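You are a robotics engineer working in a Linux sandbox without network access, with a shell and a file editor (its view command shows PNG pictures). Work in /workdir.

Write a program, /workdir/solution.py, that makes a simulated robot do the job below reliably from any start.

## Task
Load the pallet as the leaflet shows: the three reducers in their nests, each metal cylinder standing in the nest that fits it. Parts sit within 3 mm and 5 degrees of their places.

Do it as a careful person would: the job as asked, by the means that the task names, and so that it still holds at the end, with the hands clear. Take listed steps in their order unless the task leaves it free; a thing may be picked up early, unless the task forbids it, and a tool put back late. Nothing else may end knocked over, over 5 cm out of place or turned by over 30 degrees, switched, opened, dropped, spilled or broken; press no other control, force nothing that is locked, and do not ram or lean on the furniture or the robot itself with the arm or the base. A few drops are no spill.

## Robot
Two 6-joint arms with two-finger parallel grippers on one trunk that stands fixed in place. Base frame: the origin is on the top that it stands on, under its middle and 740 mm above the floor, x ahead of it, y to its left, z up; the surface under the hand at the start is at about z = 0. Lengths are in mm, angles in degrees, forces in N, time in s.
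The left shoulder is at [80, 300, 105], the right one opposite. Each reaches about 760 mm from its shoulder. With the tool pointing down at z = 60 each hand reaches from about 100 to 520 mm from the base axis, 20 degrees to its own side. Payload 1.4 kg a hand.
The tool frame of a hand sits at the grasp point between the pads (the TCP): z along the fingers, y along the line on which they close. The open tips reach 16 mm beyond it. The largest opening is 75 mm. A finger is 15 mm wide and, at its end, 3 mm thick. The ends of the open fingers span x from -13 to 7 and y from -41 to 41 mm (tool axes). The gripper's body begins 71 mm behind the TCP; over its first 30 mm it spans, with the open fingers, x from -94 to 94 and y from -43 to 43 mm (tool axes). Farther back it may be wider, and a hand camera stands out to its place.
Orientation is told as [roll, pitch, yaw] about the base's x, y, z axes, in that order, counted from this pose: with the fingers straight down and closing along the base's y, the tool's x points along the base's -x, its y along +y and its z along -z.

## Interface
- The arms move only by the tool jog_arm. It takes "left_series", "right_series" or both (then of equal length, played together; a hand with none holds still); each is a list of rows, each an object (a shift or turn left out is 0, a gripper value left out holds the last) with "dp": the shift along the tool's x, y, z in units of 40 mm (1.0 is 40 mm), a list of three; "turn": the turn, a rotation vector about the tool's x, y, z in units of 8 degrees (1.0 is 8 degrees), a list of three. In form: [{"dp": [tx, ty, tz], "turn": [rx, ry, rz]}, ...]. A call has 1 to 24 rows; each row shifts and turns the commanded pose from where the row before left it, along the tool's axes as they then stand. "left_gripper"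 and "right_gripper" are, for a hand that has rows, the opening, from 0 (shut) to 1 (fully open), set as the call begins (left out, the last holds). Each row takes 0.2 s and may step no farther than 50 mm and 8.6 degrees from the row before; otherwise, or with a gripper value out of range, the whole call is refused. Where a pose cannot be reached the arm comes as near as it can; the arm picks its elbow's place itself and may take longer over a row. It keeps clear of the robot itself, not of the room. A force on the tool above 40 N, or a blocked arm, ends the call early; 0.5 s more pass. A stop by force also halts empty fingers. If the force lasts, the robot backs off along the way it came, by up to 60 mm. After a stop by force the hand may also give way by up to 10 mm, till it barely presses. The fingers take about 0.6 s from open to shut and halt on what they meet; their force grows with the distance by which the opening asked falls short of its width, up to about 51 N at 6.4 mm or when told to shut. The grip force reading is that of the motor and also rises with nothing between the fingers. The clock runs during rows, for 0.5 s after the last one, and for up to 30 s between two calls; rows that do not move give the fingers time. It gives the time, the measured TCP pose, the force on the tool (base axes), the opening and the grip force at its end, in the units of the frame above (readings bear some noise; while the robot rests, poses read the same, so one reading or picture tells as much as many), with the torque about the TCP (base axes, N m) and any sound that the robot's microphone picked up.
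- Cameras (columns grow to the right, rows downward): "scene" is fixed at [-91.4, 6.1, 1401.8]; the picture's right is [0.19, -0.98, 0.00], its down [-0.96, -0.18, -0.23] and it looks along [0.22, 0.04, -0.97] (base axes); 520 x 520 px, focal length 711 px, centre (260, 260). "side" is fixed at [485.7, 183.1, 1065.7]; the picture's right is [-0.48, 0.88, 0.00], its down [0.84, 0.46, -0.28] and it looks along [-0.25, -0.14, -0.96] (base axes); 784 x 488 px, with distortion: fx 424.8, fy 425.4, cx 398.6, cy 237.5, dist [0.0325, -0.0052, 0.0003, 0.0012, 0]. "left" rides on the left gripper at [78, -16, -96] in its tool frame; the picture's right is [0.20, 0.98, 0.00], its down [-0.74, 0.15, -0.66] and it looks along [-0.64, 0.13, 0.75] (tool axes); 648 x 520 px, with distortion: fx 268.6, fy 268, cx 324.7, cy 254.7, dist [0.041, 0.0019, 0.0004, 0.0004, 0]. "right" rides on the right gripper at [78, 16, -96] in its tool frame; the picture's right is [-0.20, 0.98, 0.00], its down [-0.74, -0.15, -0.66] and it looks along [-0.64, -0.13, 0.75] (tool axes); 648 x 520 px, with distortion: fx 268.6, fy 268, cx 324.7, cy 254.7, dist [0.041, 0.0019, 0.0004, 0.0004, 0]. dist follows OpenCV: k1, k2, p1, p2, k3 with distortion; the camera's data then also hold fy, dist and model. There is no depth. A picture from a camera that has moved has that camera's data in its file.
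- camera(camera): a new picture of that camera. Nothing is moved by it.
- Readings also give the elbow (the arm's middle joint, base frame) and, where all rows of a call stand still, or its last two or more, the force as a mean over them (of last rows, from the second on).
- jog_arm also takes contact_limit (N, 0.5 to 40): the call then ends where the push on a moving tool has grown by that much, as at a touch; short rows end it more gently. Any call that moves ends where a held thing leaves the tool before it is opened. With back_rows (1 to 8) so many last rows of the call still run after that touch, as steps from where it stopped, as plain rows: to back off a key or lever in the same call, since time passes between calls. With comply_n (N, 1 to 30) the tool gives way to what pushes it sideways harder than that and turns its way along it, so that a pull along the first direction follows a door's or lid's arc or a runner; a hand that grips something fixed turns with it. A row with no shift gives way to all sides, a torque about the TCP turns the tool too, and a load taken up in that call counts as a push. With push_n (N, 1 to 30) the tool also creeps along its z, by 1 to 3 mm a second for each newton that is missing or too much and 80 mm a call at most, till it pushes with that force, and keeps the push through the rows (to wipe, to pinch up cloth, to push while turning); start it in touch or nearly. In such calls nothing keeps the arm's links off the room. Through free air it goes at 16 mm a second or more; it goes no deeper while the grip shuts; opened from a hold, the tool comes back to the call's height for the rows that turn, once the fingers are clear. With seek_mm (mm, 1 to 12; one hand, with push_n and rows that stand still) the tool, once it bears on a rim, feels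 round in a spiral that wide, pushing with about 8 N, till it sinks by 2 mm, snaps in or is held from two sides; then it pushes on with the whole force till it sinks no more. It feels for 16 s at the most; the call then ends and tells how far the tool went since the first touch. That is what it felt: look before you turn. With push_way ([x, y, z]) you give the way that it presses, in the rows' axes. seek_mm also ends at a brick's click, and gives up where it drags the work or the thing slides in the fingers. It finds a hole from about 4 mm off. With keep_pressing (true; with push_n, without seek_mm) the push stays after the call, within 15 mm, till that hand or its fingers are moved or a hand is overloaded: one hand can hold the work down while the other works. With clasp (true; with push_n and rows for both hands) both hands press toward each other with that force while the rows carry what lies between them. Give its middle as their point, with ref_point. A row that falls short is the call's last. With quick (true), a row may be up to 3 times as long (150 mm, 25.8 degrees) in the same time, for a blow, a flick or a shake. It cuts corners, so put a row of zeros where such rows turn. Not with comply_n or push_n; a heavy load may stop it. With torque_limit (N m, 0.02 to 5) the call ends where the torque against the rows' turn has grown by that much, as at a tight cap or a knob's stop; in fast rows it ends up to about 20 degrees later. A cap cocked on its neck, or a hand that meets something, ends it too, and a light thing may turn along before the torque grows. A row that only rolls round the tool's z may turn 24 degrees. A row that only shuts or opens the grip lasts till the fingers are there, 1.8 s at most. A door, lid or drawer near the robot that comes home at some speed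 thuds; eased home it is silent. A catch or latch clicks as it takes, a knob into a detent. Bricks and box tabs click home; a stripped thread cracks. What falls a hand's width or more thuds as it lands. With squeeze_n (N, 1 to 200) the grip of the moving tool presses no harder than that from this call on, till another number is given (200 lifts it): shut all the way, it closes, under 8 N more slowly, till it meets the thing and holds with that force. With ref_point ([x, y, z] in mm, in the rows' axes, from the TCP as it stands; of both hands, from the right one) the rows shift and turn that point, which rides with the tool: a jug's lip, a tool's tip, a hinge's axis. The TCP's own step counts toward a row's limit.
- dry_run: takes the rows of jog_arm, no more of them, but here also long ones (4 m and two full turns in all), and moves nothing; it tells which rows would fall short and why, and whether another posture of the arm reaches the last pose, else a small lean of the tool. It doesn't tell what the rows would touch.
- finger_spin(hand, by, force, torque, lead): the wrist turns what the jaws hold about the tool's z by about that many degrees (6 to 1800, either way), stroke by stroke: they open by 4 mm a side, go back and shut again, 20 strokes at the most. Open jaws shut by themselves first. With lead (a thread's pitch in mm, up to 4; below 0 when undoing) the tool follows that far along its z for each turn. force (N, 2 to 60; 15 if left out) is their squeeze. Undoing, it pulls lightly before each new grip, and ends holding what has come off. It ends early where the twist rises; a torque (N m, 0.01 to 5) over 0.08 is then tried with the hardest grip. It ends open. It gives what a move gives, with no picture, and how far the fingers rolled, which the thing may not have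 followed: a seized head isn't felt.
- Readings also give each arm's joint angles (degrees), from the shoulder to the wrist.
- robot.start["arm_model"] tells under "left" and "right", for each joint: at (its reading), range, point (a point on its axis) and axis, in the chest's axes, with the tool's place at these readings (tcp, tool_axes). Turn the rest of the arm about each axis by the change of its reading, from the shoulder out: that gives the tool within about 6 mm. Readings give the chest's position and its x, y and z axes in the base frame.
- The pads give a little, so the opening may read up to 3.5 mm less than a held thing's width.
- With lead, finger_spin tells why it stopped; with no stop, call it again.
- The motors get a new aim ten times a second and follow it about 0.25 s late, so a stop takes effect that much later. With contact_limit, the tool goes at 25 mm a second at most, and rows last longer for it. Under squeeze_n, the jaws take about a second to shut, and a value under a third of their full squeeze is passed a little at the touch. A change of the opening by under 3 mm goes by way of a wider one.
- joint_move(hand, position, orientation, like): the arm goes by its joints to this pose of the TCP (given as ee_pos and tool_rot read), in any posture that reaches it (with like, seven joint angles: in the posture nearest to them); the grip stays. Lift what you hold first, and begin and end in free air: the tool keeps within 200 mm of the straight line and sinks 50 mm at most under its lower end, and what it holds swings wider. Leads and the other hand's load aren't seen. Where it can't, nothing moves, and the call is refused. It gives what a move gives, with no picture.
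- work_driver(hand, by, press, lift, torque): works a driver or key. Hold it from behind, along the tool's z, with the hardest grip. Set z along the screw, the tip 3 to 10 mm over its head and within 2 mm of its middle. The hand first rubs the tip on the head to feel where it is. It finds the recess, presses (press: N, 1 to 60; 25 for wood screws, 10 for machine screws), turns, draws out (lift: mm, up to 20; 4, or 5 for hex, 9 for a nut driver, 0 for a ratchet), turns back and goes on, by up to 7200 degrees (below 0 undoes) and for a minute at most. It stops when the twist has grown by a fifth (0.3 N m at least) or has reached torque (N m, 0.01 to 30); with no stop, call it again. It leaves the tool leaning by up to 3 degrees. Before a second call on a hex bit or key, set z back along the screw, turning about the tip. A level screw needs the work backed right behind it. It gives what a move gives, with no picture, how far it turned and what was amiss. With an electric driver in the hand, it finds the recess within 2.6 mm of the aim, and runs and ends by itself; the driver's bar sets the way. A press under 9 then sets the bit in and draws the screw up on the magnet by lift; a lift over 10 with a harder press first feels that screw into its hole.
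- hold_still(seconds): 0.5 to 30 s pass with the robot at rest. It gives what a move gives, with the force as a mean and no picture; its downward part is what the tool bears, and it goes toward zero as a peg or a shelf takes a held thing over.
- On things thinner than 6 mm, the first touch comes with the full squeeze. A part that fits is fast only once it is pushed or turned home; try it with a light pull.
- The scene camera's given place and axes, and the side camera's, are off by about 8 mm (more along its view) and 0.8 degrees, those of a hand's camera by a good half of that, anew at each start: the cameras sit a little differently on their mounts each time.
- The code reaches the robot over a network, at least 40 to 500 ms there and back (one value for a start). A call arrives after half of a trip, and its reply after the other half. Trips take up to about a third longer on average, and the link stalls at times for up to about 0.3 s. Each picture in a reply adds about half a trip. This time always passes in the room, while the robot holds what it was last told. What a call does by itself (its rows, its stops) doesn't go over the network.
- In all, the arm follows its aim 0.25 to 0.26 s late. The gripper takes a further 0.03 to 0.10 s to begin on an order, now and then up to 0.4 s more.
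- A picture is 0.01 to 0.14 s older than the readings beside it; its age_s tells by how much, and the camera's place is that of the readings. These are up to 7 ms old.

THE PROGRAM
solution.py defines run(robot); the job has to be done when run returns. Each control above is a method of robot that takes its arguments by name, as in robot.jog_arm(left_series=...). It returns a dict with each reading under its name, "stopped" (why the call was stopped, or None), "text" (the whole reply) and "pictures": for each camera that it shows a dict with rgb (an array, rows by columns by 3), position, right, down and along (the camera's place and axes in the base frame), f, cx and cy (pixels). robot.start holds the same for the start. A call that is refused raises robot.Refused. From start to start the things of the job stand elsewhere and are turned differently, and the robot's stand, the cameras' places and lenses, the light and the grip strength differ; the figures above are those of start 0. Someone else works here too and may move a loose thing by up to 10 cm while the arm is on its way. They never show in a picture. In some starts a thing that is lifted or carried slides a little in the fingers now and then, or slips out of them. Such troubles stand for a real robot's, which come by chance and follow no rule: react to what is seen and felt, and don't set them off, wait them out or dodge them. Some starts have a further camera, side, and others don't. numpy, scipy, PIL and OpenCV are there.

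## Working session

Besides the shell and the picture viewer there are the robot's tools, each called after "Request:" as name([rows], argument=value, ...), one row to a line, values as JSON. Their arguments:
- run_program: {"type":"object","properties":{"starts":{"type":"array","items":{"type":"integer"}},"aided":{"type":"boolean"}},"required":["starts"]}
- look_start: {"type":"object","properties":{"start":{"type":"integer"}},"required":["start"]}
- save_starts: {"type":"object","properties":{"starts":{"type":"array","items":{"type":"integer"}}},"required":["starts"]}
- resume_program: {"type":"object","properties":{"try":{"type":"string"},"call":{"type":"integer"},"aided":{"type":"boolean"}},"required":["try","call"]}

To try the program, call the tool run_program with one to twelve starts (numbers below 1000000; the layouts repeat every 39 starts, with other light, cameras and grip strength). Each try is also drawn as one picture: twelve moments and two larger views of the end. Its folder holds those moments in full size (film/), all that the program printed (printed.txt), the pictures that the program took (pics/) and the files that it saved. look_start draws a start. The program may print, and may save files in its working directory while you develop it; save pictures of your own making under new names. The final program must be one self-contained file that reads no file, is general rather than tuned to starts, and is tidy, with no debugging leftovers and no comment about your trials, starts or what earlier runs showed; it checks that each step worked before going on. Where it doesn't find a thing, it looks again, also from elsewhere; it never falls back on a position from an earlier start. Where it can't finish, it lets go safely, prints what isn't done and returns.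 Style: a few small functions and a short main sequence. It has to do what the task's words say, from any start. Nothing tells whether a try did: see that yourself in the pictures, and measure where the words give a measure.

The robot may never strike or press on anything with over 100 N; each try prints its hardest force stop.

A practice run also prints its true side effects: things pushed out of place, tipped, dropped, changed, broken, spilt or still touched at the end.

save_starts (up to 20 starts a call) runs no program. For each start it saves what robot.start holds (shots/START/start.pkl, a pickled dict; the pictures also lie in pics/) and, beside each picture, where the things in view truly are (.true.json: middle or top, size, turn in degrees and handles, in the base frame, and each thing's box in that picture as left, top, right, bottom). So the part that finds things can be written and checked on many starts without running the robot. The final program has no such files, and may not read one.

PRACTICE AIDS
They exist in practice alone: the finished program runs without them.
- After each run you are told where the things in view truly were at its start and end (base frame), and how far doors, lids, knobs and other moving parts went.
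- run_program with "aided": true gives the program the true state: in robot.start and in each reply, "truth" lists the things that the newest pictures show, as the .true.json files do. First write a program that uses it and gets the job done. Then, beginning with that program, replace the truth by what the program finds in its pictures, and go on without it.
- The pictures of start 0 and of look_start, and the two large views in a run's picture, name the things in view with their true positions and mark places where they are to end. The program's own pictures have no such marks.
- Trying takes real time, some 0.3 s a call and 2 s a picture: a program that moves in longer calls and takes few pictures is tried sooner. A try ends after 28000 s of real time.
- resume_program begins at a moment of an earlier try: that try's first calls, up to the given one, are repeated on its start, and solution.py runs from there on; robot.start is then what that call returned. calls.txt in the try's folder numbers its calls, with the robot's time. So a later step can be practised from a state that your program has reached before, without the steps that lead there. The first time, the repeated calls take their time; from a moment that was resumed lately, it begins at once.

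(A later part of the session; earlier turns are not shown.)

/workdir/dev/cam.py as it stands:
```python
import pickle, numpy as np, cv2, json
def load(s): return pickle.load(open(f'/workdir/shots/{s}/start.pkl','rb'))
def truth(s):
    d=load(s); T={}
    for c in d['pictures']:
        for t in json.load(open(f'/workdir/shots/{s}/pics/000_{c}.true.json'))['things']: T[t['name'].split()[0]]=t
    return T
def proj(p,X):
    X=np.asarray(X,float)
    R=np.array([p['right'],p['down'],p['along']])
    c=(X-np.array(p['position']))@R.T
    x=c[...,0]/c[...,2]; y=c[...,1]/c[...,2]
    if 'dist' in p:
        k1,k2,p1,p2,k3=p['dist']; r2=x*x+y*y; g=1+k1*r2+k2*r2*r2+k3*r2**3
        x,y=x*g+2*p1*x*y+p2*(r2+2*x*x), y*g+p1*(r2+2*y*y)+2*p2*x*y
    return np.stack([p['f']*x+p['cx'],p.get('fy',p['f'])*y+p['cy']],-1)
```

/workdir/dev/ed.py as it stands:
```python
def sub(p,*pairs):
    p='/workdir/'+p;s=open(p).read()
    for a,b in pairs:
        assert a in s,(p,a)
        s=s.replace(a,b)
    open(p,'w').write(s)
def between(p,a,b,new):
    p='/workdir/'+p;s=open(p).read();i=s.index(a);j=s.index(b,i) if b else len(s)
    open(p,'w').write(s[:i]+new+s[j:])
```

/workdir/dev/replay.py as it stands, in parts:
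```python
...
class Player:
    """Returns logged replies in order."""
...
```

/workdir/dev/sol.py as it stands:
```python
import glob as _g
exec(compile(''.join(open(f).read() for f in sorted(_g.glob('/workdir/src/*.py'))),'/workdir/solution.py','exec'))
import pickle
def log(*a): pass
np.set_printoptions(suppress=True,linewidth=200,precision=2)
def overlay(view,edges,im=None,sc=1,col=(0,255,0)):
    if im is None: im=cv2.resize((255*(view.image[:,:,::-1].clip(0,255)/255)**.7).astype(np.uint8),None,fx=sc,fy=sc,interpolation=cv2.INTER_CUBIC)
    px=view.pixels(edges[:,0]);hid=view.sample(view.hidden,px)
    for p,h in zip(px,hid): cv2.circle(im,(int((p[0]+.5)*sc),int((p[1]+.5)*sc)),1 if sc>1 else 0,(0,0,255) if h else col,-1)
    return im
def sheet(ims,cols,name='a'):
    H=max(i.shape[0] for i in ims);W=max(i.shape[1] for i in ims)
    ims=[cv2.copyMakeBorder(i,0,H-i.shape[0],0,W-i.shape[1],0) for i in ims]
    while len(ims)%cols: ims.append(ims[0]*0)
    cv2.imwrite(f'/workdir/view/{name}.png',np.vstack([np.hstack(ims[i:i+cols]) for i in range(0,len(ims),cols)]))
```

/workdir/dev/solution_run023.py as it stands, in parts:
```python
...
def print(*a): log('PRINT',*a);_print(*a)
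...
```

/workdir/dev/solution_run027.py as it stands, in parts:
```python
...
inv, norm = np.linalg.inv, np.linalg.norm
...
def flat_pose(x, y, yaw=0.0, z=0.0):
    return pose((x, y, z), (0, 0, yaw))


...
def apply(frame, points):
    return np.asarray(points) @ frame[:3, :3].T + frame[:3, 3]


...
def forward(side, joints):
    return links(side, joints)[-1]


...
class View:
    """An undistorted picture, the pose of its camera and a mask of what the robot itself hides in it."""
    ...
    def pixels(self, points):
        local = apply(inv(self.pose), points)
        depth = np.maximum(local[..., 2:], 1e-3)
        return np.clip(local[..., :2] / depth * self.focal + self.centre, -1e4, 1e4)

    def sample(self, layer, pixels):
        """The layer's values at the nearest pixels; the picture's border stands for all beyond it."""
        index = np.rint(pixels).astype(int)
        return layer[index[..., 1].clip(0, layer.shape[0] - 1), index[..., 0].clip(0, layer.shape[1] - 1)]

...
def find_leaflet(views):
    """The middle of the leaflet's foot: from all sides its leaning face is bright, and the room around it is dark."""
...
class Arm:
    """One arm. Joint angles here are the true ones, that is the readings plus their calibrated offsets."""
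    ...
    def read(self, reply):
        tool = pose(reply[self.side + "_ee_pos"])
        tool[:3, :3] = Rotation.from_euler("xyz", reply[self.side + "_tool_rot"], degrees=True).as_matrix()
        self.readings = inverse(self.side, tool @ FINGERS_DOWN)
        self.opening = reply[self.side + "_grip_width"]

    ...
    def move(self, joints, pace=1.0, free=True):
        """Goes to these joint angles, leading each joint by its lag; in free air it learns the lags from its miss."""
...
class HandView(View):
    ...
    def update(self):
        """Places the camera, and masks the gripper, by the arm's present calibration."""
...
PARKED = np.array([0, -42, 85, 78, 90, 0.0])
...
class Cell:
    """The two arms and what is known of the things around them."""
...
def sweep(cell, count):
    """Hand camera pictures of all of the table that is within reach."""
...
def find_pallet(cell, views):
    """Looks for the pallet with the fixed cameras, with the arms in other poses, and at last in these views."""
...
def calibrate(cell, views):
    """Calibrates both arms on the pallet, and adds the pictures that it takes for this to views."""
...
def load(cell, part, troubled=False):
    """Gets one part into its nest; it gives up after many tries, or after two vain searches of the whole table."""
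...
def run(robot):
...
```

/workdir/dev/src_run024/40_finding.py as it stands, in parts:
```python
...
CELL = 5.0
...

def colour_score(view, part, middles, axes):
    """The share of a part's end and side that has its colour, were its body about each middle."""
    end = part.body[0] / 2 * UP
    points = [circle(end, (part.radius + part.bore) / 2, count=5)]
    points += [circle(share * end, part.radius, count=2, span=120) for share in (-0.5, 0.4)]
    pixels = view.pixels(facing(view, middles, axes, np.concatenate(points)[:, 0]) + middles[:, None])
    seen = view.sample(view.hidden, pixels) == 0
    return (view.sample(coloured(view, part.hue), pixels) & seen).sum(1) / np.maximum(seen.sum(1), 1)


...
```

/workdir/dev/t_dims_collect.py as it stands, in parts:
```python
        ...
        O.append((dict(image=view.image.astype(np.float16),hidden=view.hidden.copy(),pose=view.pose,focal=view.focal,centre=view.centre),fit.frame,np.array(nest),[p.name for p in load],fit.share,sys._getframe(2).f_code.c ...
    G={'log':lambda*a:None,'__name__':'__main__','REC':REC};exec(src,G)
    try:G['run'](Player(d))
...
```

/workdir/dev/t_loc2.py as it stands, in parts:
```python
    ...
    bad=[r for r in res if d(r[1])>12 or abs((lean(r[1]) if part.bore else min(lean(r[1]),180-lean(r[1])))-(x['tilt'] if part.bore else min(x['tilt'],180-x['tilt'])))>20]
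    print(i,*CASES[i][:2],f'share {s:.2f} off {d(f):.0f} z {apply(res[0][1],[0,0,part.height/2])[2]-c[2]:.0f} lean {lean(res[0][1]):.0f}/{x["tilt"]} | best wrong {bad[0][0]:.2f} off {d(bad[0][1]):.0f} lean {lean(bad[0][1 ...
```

View /workdir/runs/027_start97/film.png

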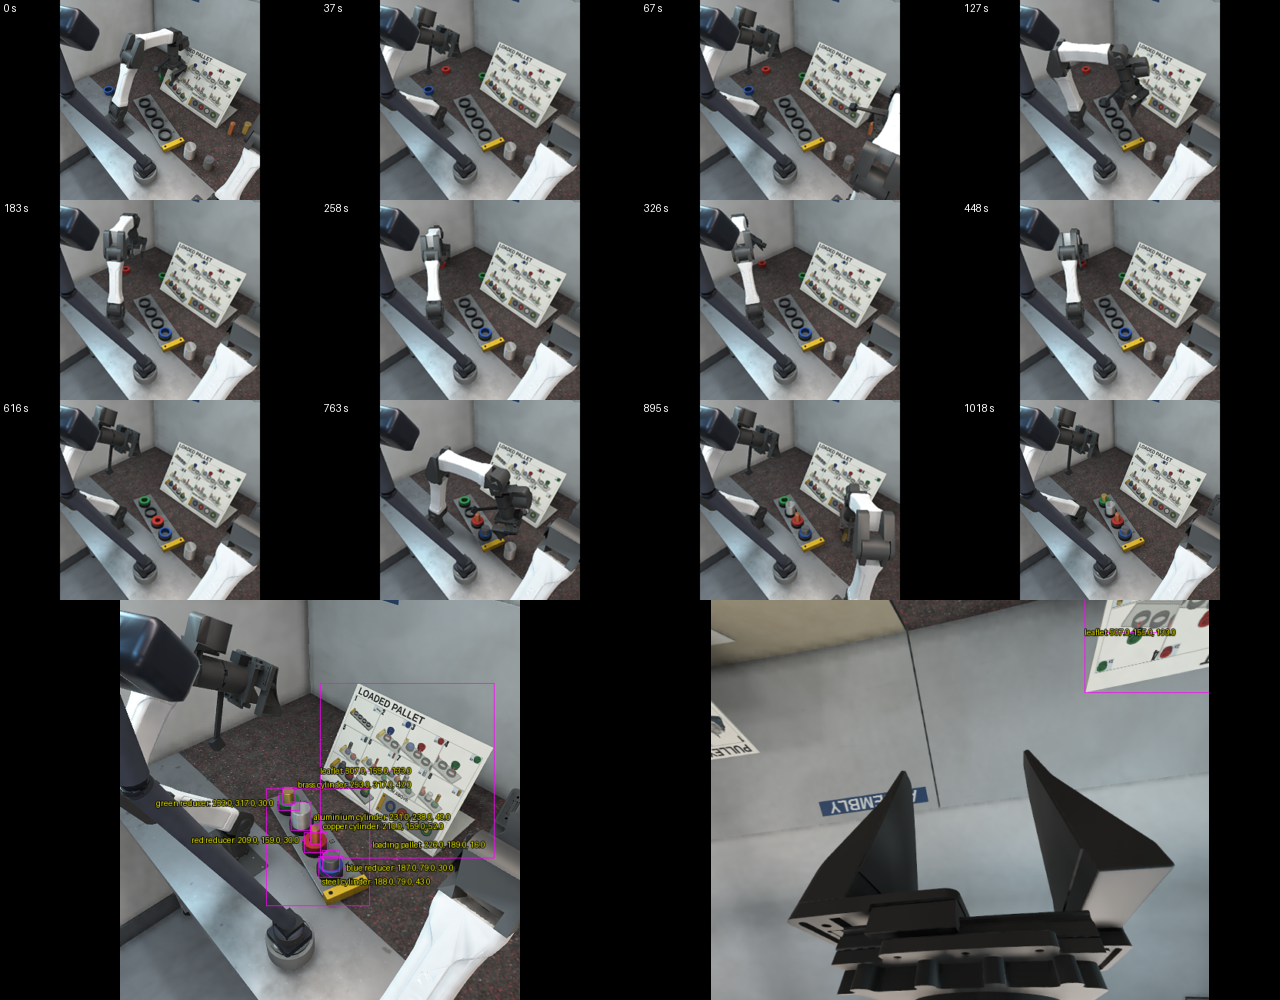

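```bash
cd /workdir; sed -n 140,215p runs/027_start97/calls.txt | tr '\n' ';' | cut -c1-2000; echo; python3 - <<'E'
import glob,json,cv2,numpy as np
d='runs/027_start97'
calls=[l.split() for l in open(d+'/calls.txt') if l[0].isdigit()]
cams=[c for c in calls if c[3]=='camera']
files=sorted([f for f in glob.glob(d+'/pics/*.png') if not f.split('/')[-1].startswith('000')],key=lambda f:int(f.split('/')[-1].split('_')[0]))
print(len(cams),len(files))
sel=[]
for c,f in zip(cams,files):
    if 115<int(c[0])<330:
        j=json.load(open(f[:-4]+'.json'))
        print(c[0],c[1],f.split('/')[-1],np.round(j['position']),np.round(j['along'],2))
E
```

```text
140 210.1 s dry_run;141 212.3 s jog_arm;142 212.5 s camera;143 212.9 s dry_run;144 215.9 s jog_arm;145 216.1 s camera;146 216.5 s dry_run;147 220.9 s jog_arm;148 221.1 s camera;149 229.3 s dry_run;150 229.6 s dry_run;151 229.8 s dry_run;152 230.0 s dry_run;153 230.4 s dry_run;154 230.6 s dry_run;155 230.8 s dry_run;156 231.1 s dry_run;157 231.4 s dry_run;158 231.6 s dry_run;159 232.6 s jog_arm;160 232.9 s dry_run;161 235.6 s jog_arm;162 235.8 s camera;163 238.4 s jog_arm;164 238.6 s camera;165 240.5 s jog_arm;166 242.2 s jog_arm;167 243.8 s jog_arm;168 245.5 s jog_arm;169 247.2 s jog_arm;170 249.0 s jog_arm;171 249.2 s camera;172 251.2 s jog_arm;173 252.9 s jog_arm;174 254.6 s jog_arm;175 254.8 s camera;176 256.7 s jog_arm;177 258.4 s jog_arm;178 260.2 s jog_arm;179 260.4 s camera;180 262.3 s jog_arm;181 264.0 s jog_arm;182 265.8 s jog_arm;183 266.0 s camera;184 267.9 s jog_arm;185 269.6 s jog_arm;186 271.3 s jog_arm;187 271.5 s camera;188 273.4 s jog_arm;189 275.1 s jog_arm;190 276.9 s jog_arm;191 277.1 s camera;192 279.0 s jog_arm;193 280.7 s jog_arm;194 282.4 s jog_arm;195 282.6 s camera;196 285.1 s jog_arm;197 286.0 s jog_arm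;198 286.9 s jog_arm;199 287.7 s dry_run;200 289.2 s jog_arm;201 290.1 s joint_move;202 292.3 s jog_arm;203 293.2 s jog_arm;204 294.1 s jog_arm;205 294.9 s dry_run;206 296.6 s jog_arm;207 297.5 s joint_move;208 299.4 s jog_arm;209 300.4 s joint_move;210 301.3 s jog_arm;211 302.3 s jog_arm;212 303.0 s dry_run;213 308.6 s jog_arm;214 310.6 s jog_arm;215 310.8 s camera;

140 140
124 185.1 147_left.png [286. 535. 220.] [ 0.41  0.76 -0.51]
126 187.9 149_left.png [298. 550. 152.] [ 0.41  0.76 -0.51]
133 199.3 157_left.png [137. 152. 336.] [ 0.71  0.1  -0.7 ]
136 202.9 160_left.png [ 49. 188. 301.] [ 0.75 -0.35 -0.56]
139 209.7 164_left.png [393. 405. 236.] [ 0.15  0.88 -0.45]
142 212.5 167_left.png [336. 483. 233.] [-0.06  0.9  -0.42]
145 216.1 170_left.png [305. 539. 296.] [ 0.2   0.67 -0.71]
148 221.1 174_left.png [182. 512. 268.] [ 0.56  0.69 -0.47]
162 235.8 189_left.png [290. 594. 198.] [ 0.46  0.79 -0.4 ]
164 238.6 191_left.png [308. 613. 136.] [ 0.44  0.8  -0.41]
171 249.2 199_left.png [320. 619. 107.] [ 0.45  0.78 -0.44]
175 254.8 203_left.png [316. 621. 106.] [ 0.47  0.77 -0.43]
179 260.4 208_left.png [317. 621. 106.] [ 0.46  0.77 -0.43]
183 266.0 212_left.png [318. 621. 106.] [ 0.46  0.78 -0.43]
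187 271.5 216_left.png [317. 621. 107.] [ 0.45  0.77 -0.44]
191 277.1 221_left.png [314. 620. 102.] [ 0.46  0.76 -0.46]
195 282.6 225_left.png [314. 620. 102.] [ 0.45  0.76 -0.47]
215 310.8 247_left.png [126. 177. 285.] [ 0.86 -0.12 -0.5 ]
218 313.8 250_left.png [ 75.  86. 295.] [ 0.85  0.09 -0.51]
222 322.8 254_left.png [308. 510. 237.] [ 0.32  0.81 -0.48]
225 326.1 258_left.png [308. 539. 259.] [ 0.03  0.77 -0.64]
228 330.7 261_left.png [299. 494. 234.] [ 0.57  0.7  -0.42]
231 334.3 264_left.png [207. 610. 249.] [ 0.83  0.17 -0.52]
245 349.9 279_left.png [317. 575. 202.] [ 0.3   0.86 -0.41]
247 352.6 281_left.png [332. 605. 140.] [ 0.31  0.86 -0.4 ]
253 361.2 287_left.png [343. 613.  99.] [ 0.31  0.85 -0.42]
257 366.2 292_left.png [341. 614.  97.] [ 0.32  0.85 -0.43]
261 371.2 296_left.png [339. 614. 100.] [ 0.33  0.84 -0.44]
265 376.7 300_left.png [338. 614. 100.] [ 0.33  0.84 -0.44]
269 382.3 305_left.png [339. 614. 100.] [ 0.32  0.84 -0.44]
273 387.7 309_left.png [339. 614. 100.] [ 0.32  0.84 -0.44]
277 393.1 313_left.png [339. 615. 100.] [ 0.32  0.84 -0.44]
284 406.2 321_left.png [119. 232. 263.] [ 0.91 -0.27 -0.3 ]
287 409.6 324_left.png [ 60. 121. 271.] [ 0.95  0.05 -0.31]
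291 418.5 328_left.png [316. 529. 202.] [ 0.04  0.92 -0.4 ]
294 421.3 331_left.png [233. 563. 246.] [ 0.11  0.86 -0.49]
297 424.8 334_left.png [257. 520. 236.] [ 0.63  0.62 -0.48]
300 427.4 338_left.png [221. 574. 217.] [ 0.68  0.59 -0.44]
314 441.8 352_left.png [273. 558. 158.] [ 0.5   0.85 -0.17]
317 446.1 355_left.png [299. 599. 104.] [ 0.5   0.85 -0.16]
320 449.9 359_left.png [315. 621.  68.] [ 0.49  0.85 -0.17]
322 451.8 361_left.png [317. 618.  68.] [ 0.5   0.85 -0.17]
```

```bash
cd /workdir; python3 dev/m.py a 3 0.8 runs/027_start97/film/05_258s.png runs/027_start97/film/06_326s.png runs/027_start97/film/07_448s.png; ls -t view | head -3; cat dev/m.py
```

```text
a.png
b.png
leaf.png
import sys,cv2,numpy as np
# usage: m.py out cols scale files...
out,cols,sc=sys.argv[1],int(sys.argv[2]),float(sys.argv[3])
ims=[]
for f in sys.argv[4:]:
    im=cv2.imread(f); im=cv2.resize(im,None,fx=sc,fy=sc,interpolation=cv2.INTER_AREA if sc<1 else cv2.INTER_CUBIC)
    cv2.putText(im,f.split('/')[-1][:-4],(4,16),0,.5,(0,255,255),1); ims.append(im)
H=max(i.shape[0] for i in ims);W=max(i.shape[1] for i in ims)
ims=[cv2.copyMakeBorder(i,0,H-i.shape[0],0,W-i.shape[1],0) for i in ims]
while len(ims)%cols: ims.append(ims[0]*0)
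cv2.imwrite('/workdir/view/'+out+'.png',np.vstack([np.hstack(ims[i:i+cols]) for i in range(0,len(ims),cols)]))
```

```bash
cd /workdir; P=runs/027_start97/pics; python3 dev/m.py b 3 0.66 $P/189_left.png $P/191_left.png $P/199_left.png $P/225_left.png $P/313_left.png $P/361_left.png
```

```text
(no output)
```

View /workdir/view/a.png

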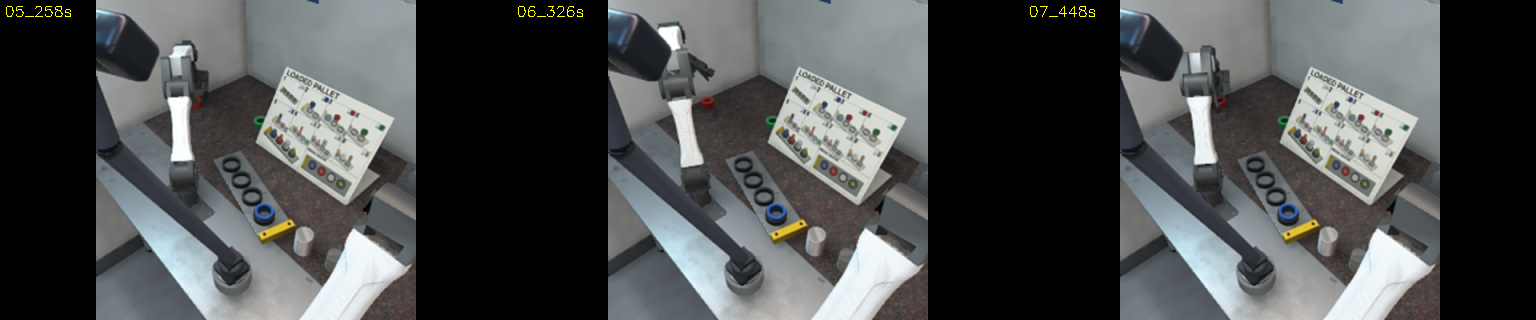

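View /workdir/view/b.png

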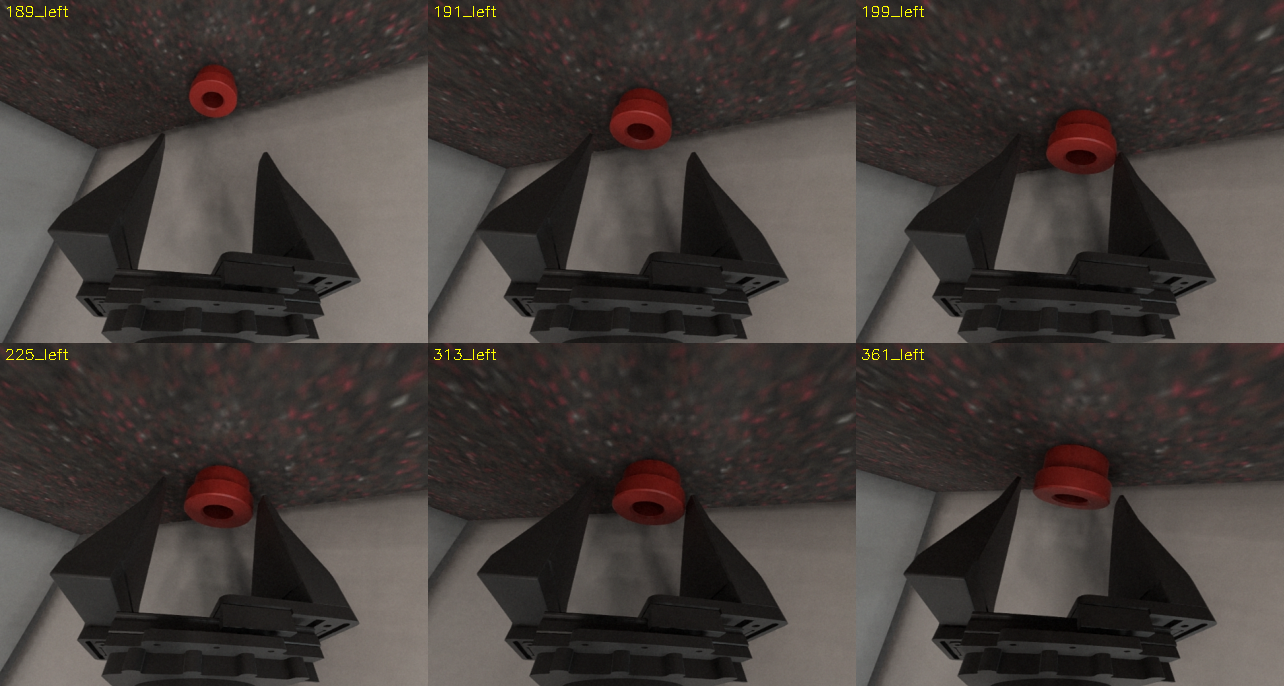

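```bash
cd /workdir/dev; cat > t_wall0.py <<'E'
# replays the start of the survey and keeps calibrated views for wall finding
from replay import *
import sys,os
for d in sys.argv[1:]:
    try:
        cell=Cell(Player(d))
        for arm in cell.arms: arm.move(PARKED)
        views=sweep(cell,8);find_pallet(cell,views);calibrate(cell,views);leaf=find_leaflet(views)
    except AssertionError as e: print(d,'differs',e);continue
    pickle.dump(dict(leaflet=leaf,pallet=cell.pallet,arms=[(a.offsets,a.mount) for a in cell.arms],
        views=[dict(image=v.image.clip(0,255).astype(np.uint8),hidden=v.hidden,pose=v.pose,focal=v.focal,centre=v.centre) for v in views]),open(f'/tmp/wall_{d}.pkl','wb'))
    print(d,len(views),flush=True)
E
export OMP_NUM_THREADS=1; A=$(cd ../runs; ls -d 023_*); B=$(cd ../runs; ls -d 024_*)
(timeout 550 python3 t_wall0.py $A > /tmp/w1.txt 2>&1 &); timeout 550 python3 t_wall0.py $B > /tmp/w2.txt 2>&1; sleep 15; cat /tmp/w1.txt /tmp/w2.txt | tr '\n' ';'
```

```text
023_start54 20;023_start55 20;023_start56 20;023_start57 21;023_start58 21;023_start59 20;023_start60 20;023_start61 21;023_start62 20;023_start63 21;023_start64 21;023_start65 20;024_start66 21;024_start67 21;024_start68 21;024_start69 20;024_start79 20;024_start80 21;024_start81 22;024_start82 20;024_start83 20;024_start84 20;024_start85 20;024_start86 20;
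```

```bash
cd /workdir/dev; cat > t_wall1.py <<'E'
from sol import *
import glob
def views_of(f):
    D=pickle.load(open(f,'rb'));V=[]
    for v in D['views']:
        w=View.__new__(View);w.__dict__.update(v);w.image=w.image.astype(np.float32);V.append(w)
    return D,V
if __name__=='__main__':
    G=np.stack(np.meshgrid(np.arange(-60,900,5.),np.arange(-1000,1000,5.),0,indexing='ij'),-1)[:,:,0];ims=[]
    for f in sorted(glob.glob('/tmp/wall_*.pkl')):
        D,V=views_of(f)
        px=[v.pixels(G) for v in V]
        seen=np.array([v.sample(v.hidden,p)==0 for v,p in zip(V,px)])
        sh=np.array([v.sample(cv2.blur(v.image.min(2),(3,3)),p) for v,p in zip(V,px)])
        m=np.where(seen,sh,999).min(0);im=np.dstack([m.clip(0,255)]*3).astype(np.uint8);im[m==999]=(90,0,0)
        im=np.ascontiguousarray(im[::-1,::-1]);cv2.putText(im,f[-6:-4],(4,14),0,.5,(0,255,255));ims.append(im)
    sheet(ims,4)
E
python3 t_wall1.py
```

```text
(no output)
```

View /workdir/view/a.png

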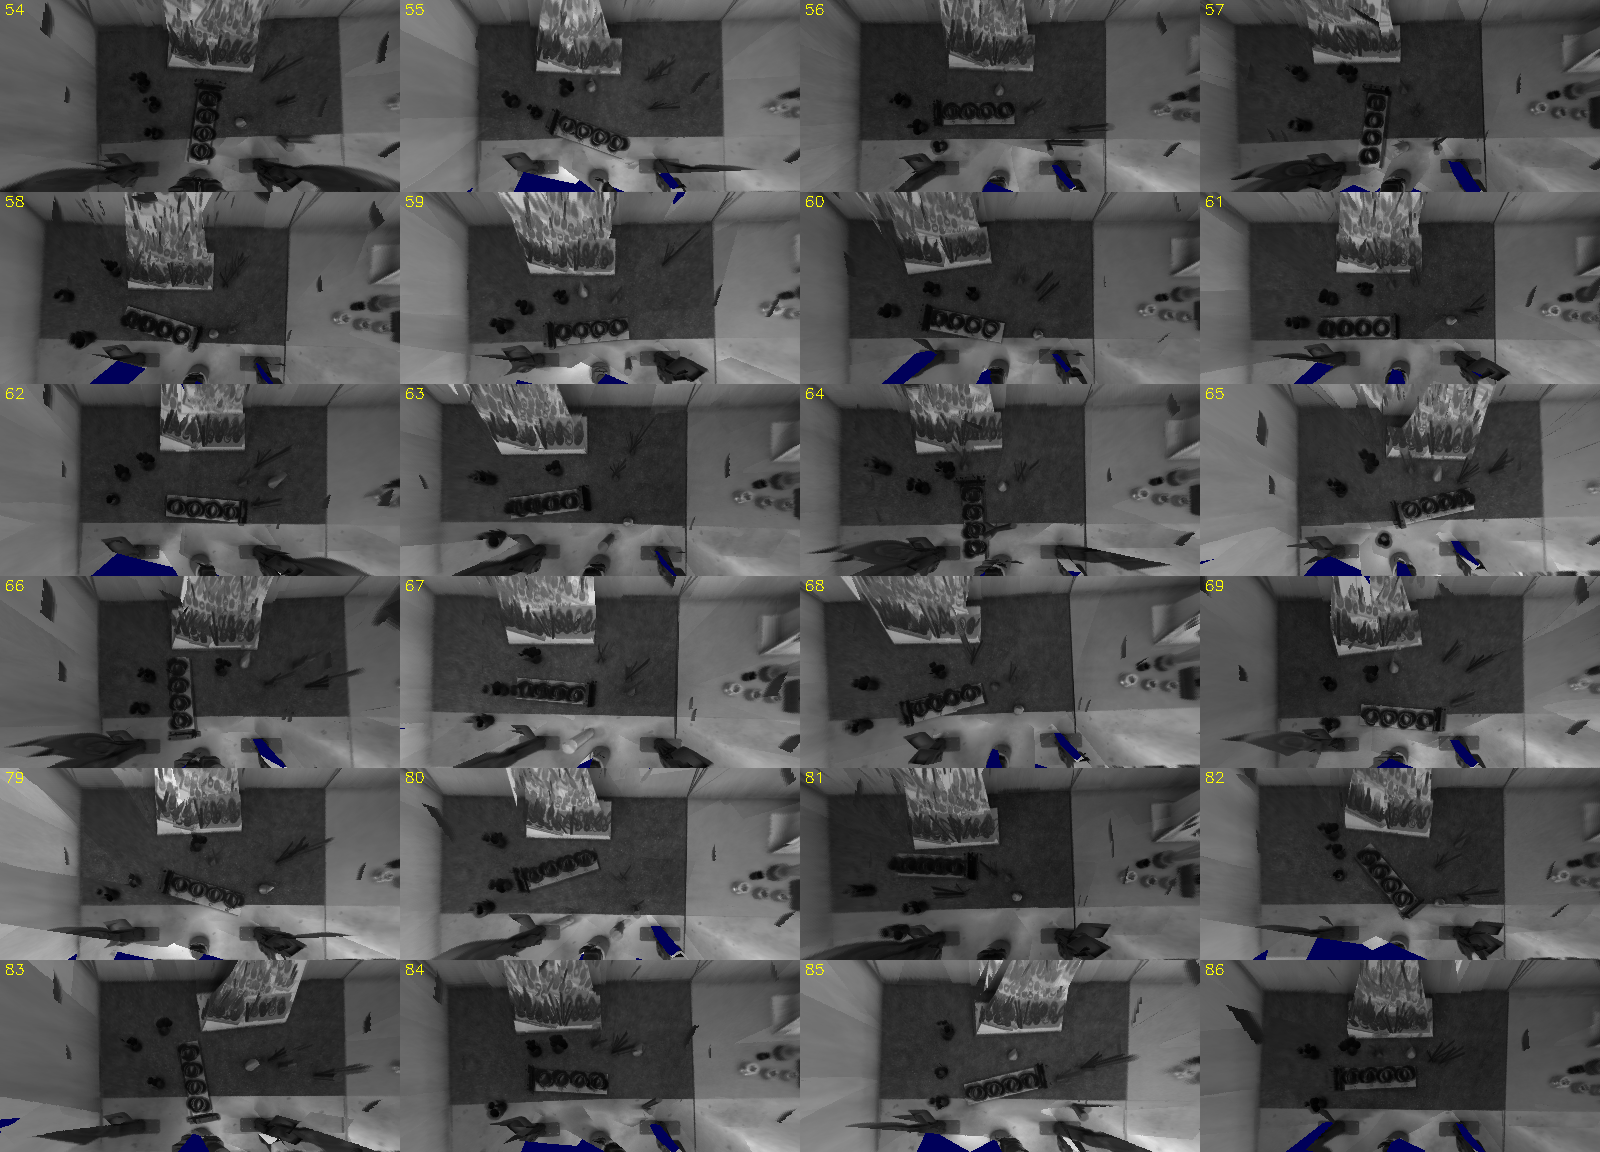

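```bash
cd /workdir/dev; rm -rf src_run027; cp -r ../src src_run027
cat > t_miss.py <<'E'
import sys,glob,pickle
exec(open('sol.py').read().replace('/workdir/src/','/workdir/dev/src_run027/'))
import replay
from replay import Player
out=[]
def reach(self,joints,tolerance,pace=0.5):
    m=[]
    for _ in range(3):
        self.move(joints,pace);m.append(norm((self.tool-forward(self.side,joints))[:3,3]))
        if m[-1]<tolerance:break
    out.append((cur,self.robot.i,sys._getframe(1).f_code.co_name,tolerance,m,float(abs(self.lag).max())))
Arm.reach=reach
for cur in sys.argv[2:]:
    try: run(Player(cur))
    except Exception as e: print(cur,'differs',repr(e)[:60])
    pickle.dump(out,open(sys.argv[1],'wb'))
E
export OMP_NUM_THREADS=1
nohup python3 t_miss.py /tmp/miss1.pkl 024_start66 024_start68 024_start79 024_start80 024_start82 024_start83 024_start85 024_start81 024_start67 023_start54 023_start55 023_start56 023_start57 023_start58 023_start64 > /tmp/miss1.txt 2>&1 &
timeout 500 python3 t_wall0.py $(cd ../runs; ls -d 021_start7* 022_start4[89] 022_start5*) 2>&1 | tr '\n' ';'
```

```text
021_start70 21;021_start71 20;021_start72 21;021_start73 differs (64, 'dry_run', 'jog_arm');021_start74 20;021_start75 20;021_start76 20;021_start77 21;021_start78 21;022_start48 differs (61, 'jog_arm', 'camera');022_start49 20;022_start50 20;022_start51 20;022_start52 20;022_start53 20;
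```

```bash
cd /workdir/dev; python3 - <<'E'
from ed import *
sub('src/40_finding.py',
('''def colour_score(''','''def find_corner(views):
    """The pose of the corner between the wall ahead and the wall on the left; up to their feet the table is dark."""
    xs, ys, corners = np.arange(250, 1000, CELL), np.arange(-400, 1000, CELL), []
    grid = np.stack(np.meshgrid(xs, ys, 0, indexing="ij"), -1)[:, :, 0]
    shades = [np.where(view.hidden, np.log(280), np.log(view.image.min(2) + 25)) for view in views]
    for yaw in range(-5, 6):
        points = apply(flat_pose(0, 0, yaw), grid)
        darkest = np.min([view.sample(shade, view.pixels(points)) for view, shade in zip(views, shades)], 0)
        sharpness, feet = 0, []
        for places, strips in ((xs, darkest[:, ys < 450]), (ys, darkest[xs < 650].T)):
            profile = np.percentile(strips, 25, axis=1)
            rise = (profile[4:] - profile[:-4]) * (places[2:-2] > 450)
            sharpness += rise.max()
            feet.append(places[2 + rise.argmax()])
        corners.append((sharpness, yaw, *feet))
    log("corner", max(corners))
    _, yaw, x, y = max(corners)
    return flat_pose(0, 0, yaw) @ flat_pose(x, y)


def colour_score('''))
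E
cat > t_wall2.py <<'E'
from t_wall1 import *
import sol,time
sol.log=lambda *a:globals().__setitem__('last',a[1])
G=np.stack(np.meshgrid(np.arange(100,900,5.),np.arange(-600,1000,5.),0,indexing='ij'),-1)[:,:,0];ims=[];C={}
for f in sorted(glob.glob('/tmp/wall_*.pkl')):
    D,V=views_of(f);t=time.time();c=find_corner(V);s=int(f[-6:-4]);C[s%39]=(c,D['pallet'])
    print(s,s%39,np.round(last,2),np.round(c[:2,3]),f'{time.time()-t:.1f}s')
    m=np.min([np.where(v.sample(v.hidden,v.pixels(G)),255,v.sample(cv2.blur(v.image.min(2),(3,3)),v.pixels(G))) for v in V],0)
    im=np.dstack([(m*1.5).clip(0,255)]*3).astype(np.uint8);d=apply(inv(c),G)[...,:2]
    im[(abs(d.max(2))<2.6)&((d.min(2)//20)%2==0)]=(0,255,0)
    im=np.ascontiguousarray(im[::-1,::-1]);cv2.putText(im,f[-6:-4],(4,14),0,.5,(0,255,255));ims.append(im)
sheet(ims,5);pickle.dump(C,open('/tmp/corners.pkl','wb'))
E
OMP_NUM_THREADS=1 python3 t_wall2.py
```

```text
70 31 [  1.02   0.   455.   455.  ] [455. 455.] 0.7s
71 32 [  0.75  -1.   795.   705.  ] [807. 691.] 0.7s
72 33 [  0.85   1.   795.   750.  ] [782. 764.] 0.8s
74 35 [  0.83  -1.   800.   710.  ] [812. 696.] 0.7s
75 36 [  0.97  -1.   795.   510.  ] [804. 496.] 0.8s
76 37 [  1.02   2.   805.   695.  ] [780. 723.] 0.7s
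77 38 [  0.8  -1.  710.  850. ] [725. 837.] 0.7s
78 0 [  1.04  -3.   810.   800.  ] [851. 757.] 0.7s
49 10 [  0.73   0.   800.   760.  ] [800. 760.] 0.7s
50 11 [  0.84   0.   690.   695.  ] [690. 695.] 0.7s
51 12 [  1.   0. 805. 700.] [805. 700.] 0.7s
52 13 [  0.88  -3.   805.   755.  ] [843. 712.] 0.7s
53 14 [  0.74   0.   785.   695.  ] [785. 695.] 0.7s
54 15 [  0.87  -5.   475.   565.  ] [522. 521.] 0.7s
55 16 [  0.78   0.   795.   610.  ] [795. 610.] 0.7s
56 17 [  0.76   1.   790.   695.  ] [778. 709.] 0.7s
57 18 [  0.95   4.   785.   490.  ] [749. 544.] 0.7s
58 19 [  0.75  -3.   740.   810.  ] [781. 770.] 0.7s
59 20 [  0.83   0.   745.   660.  ] [745. 660.] 0.7s
60 21 [  0.93   2.   755.   750.  ] [728. 776.] 0.8s
61 22 [  0.83   0.   750.   750.  ] [750. 750.] 0.7s
62 23 [  0.77  -1.   790.   610.  ] [801. 596.] 0.7s
63 24 [  0.83   0.   785.   795.  ] [785. 795.] 0.6s
64 25 [  0.77   1.   790.   795.  ] [776. 809.] 0.7s
65 26 [  0.95  -5.   765.   760.  ] [828. 690.] 0.6s
66 27 [  0.96  -1.   775.   515.  ] [784. 501.] 0.6s
67 28 [  0.79   0.   805.   835.  ] [805. 835.] 0.7s
68 29 [  0.83   4.   795.   835.  ] [735. 888.] 0.7s
69 30 [  0.75   1.   800.   610.  ] [789. 624.] 0.8s
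79 1 [  0.8  -3.  815.  630. ] [847. 586.] 0.7s
80 2 [  0.96  -3.   765.   565.  ] [794. 524.] 0.8s
81 3 [  0.76   2.   785.   835.  ] [755. 862.] 0.7s
82 4 [  0.9  -2.  815.  730. ] [840. 701.] 0.7s
83 5 [  0.82   0.   795.   505.  ] [795. 505.] 0.7s
84 6 [  0.77   1.   790.   750.  ] [777. 764.] 0.7s
85 7 [  0.81  -2.   795.   615.  ] [816. 587.] 0.7s
86 8 [  1.18   0.   740.   785.  ] [740. 785.] 0.8s
```

View /workdir/view/a.png

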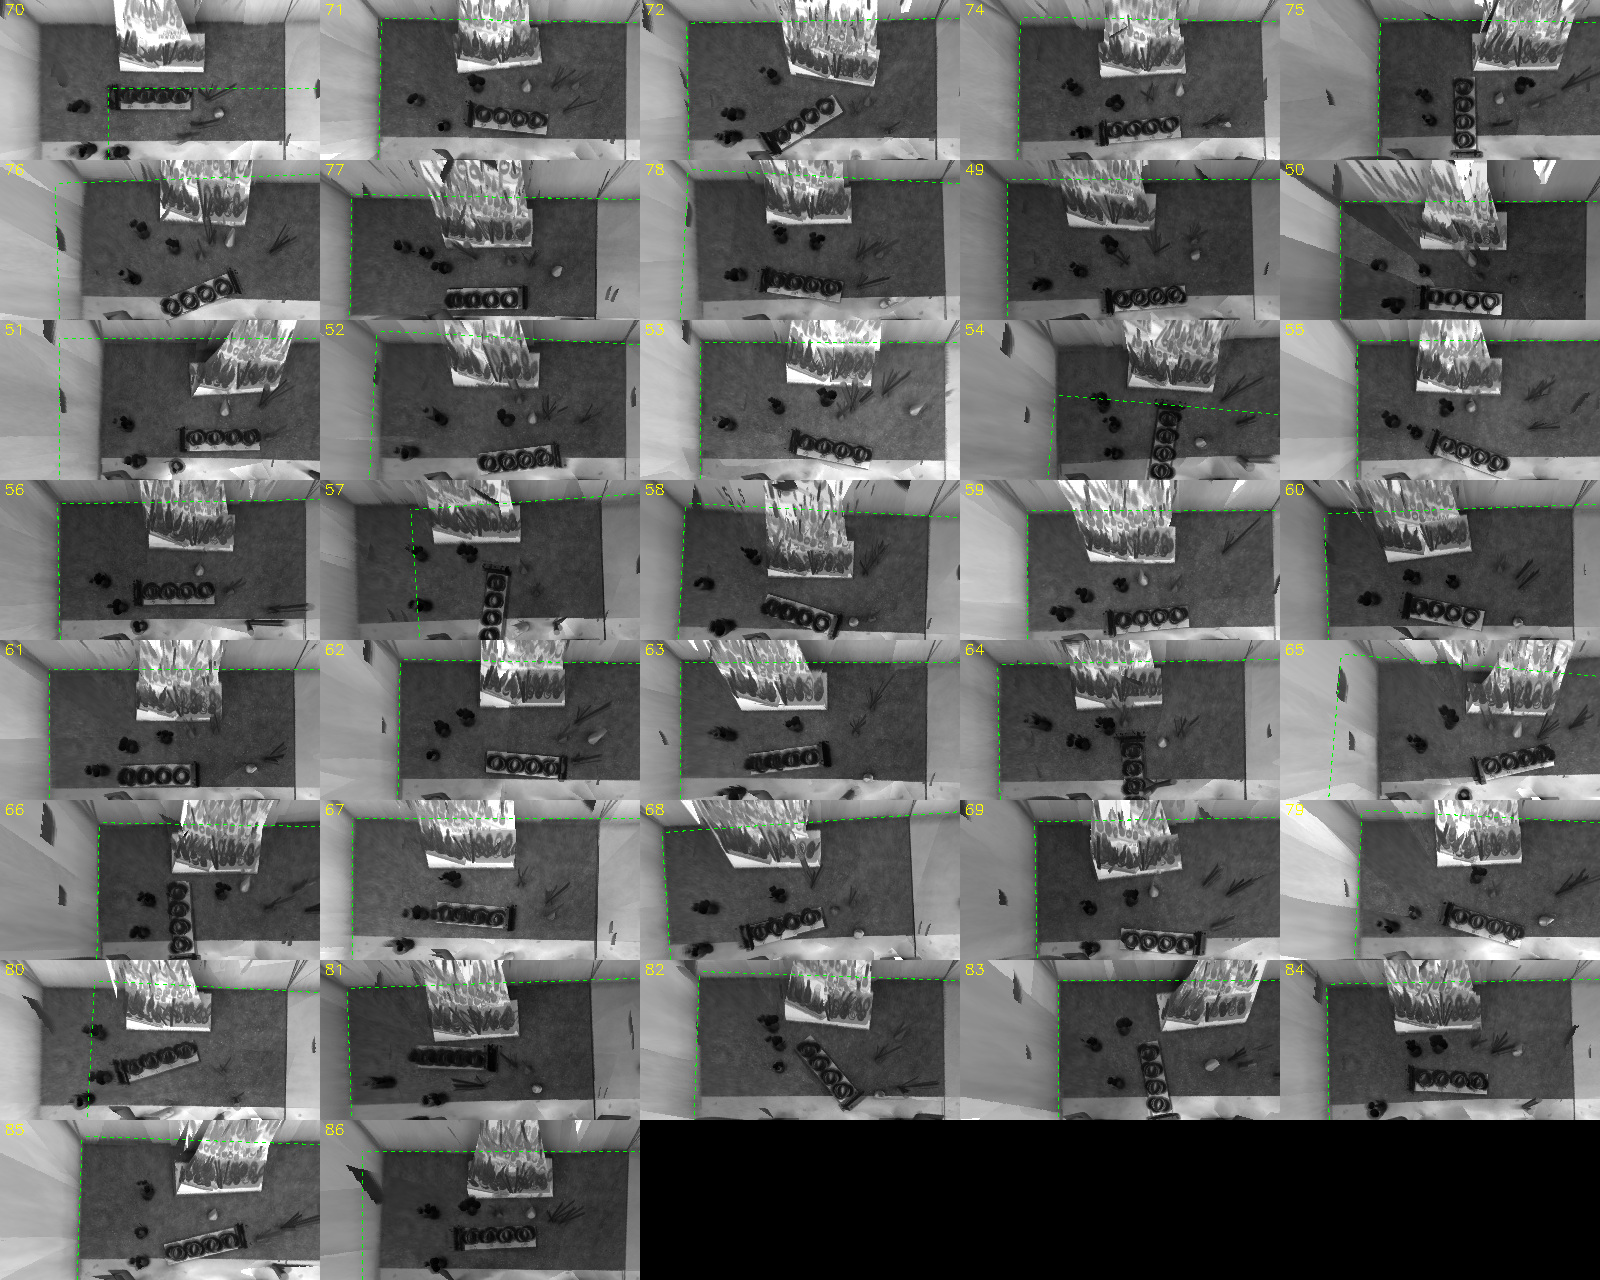

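```bash
cd /workdir/dev; python3 - <<'E'
from ed import *
between('src/40_finding.py','def find_corner','def colour_score','''def find_corner(views, leaflet):
    """The pose of the corner between the wall behind the leaflet and the wall on the left. The foot of each is a long,
    straight edge up to which the table is dark."""
    xs, ys, corners = np.arange(250, 1000, CELL), np.arange(-500, 1000, CELL), []
    grid = np.stack(np.meshgrid(xs, ys, 0, indexing="ij"), -1)[:, :, 0]
    shades = [np.where(view.hidden, np.log(280), np.log(view.image.min(2) + 25)) for view in views]
    for yaw in range(-6, 7):
        points = apply(flat_pose(0, 0, yaw), grid)
        darkest = np.min([view.sample(shade, view.pixels(points)) for view, shade in zip(views, shades)], 0)
        darkest, walls = cv2.blur(darkest, (3, 3)), []
        for places, strips, nearest in ((xs, darkest, leaflet[0, 3] + 120), (ys, darkest[xs < 680].T, 440)):
            rise = np.tanh((strips[4:] - strips[:-4]) / 0.3).mean(1) * (places[2:-2] > nearest)
            walls.append((rise.max(), places[2 + rise.argmax()]))
        sharpness, feet = zip(*walls)
        corners.append((sum(sharpness), yaw, *feet))
    log("corner", max(corners))
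    _, yaw, x, y = max(corners)
    return flat_pose(0, 0, yaw) @ flat_pose(x, y)


''')
E
sed -i "s/find_corner(V)/find_corner(V,D['leaflet'])/" t_wall2.py; OMP_NUM_THREADS=1 python3 t_wall2.py | cut -c1-50 | paste - -; cat /tmp/miss1.txt | grep -c "loaded\|differs"
```

```text
70 31 [  1.2   0.  785.  800. ] [785. 800.] 0.9s	71 32 [  1.26  -1.   790.   705.  ] [802. 691.] 0.
72 33 [  1.12   1.   795.   750.  ] [782. 764.] 0.	74 35 [  1.21   1.   785.   695.  ] [773. 709.] 0.
75 36 [  1.15   1.   800.   495.  ] [791. 509.] 0.	76 37 [  1.19  -1.   790.   600.  ] [800. 586.] 0.
77 38 [  1.23   0.   705.   840.  ] [705. 840.] 0.	78 0 [  1.23   0.   795.   715.  ] [795. 715.] 0.8
49 10 [  1.15   1.   795.   755.  ] [782. 769.] 0.	50 11 [  1.08   0.   685.   695.  ] [685. 695.] 0.
51 12 [  1.19  -2.   795.   510.  ] [812. 482.] 0.	52 13 [  0.98   1.   790.   705.  ] [778. 719.] 0.
53 14 [  1.24  -1.   795.   705.  ] [807. 691.] 0.	54 15 [  1.21   2.   790.   500.  ] [772. 527.] 0.
55 16 [  1.18   1.   790.   605.  ] [779. 619.] 0.	56 17 [  1.26   0.   790.   700.  ] [790. 700.] 0.
57 18 [  1.21   1.   790.   810.  ] [776. 824.] 0.	58 19 [  1.26  -2.   730.   805.  ] [758. 779.] 0.
59 20 [  1.22   1.   745.   650.  ] [734. 663.] 0.	60 21 [  1.12   0.   760.   760.  ] [760. 760.] 0.
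61 22 [  1.26   0.   750.   750.  ] [750. 750.] 0.	62 23 [  1.12  -1.   790.   610.  ] [801. 596.] 0.
63 24 [  1.25  -1.   795.   800.  ] [809. 786.] 0.	64 25 [  1.11   1.   790.   795.  ] [776. 809.] 0.
65 26 [  1.11   0.   790.   510.  ] [790. 510.] 0.	66 27 [  1.22   1.   780.   500.  ] [771. 514.] 0.
67 28 [  1.13   0.   800.   835.  ] [800. 835.] 0.	68 29 [  1.2   3.  800.  840. ] [755. 881.] 0.8s
69 30 [  1.15   1.   800.   605.  ] [789. 619.] 0.	79 1 [  1.16  -1.   800.   610.  ] [811. 596.] 0.7
80 2 [  1.18   0.   760.   795.  ] [760. 795.] 0.8	81 3 [  1.18   1.   785.   845.  ] [770. 859.] 0.9
82 4 [  1.16   0.   810.   705.  ] [810. 705.] 0.8	83 5 [  1.2   0.  800.  500. ] [800. 500.] 0.8s
84 6 [  1.26   2.   790.   740.  ] [764. 767.] 0.8	85 7 [  1.12  -3.   775.   625.  ] [807. 584.] 0.8
86 8 [  0.9  -1.  745.  700. ] [757. 687.] 0.8s	
0
```

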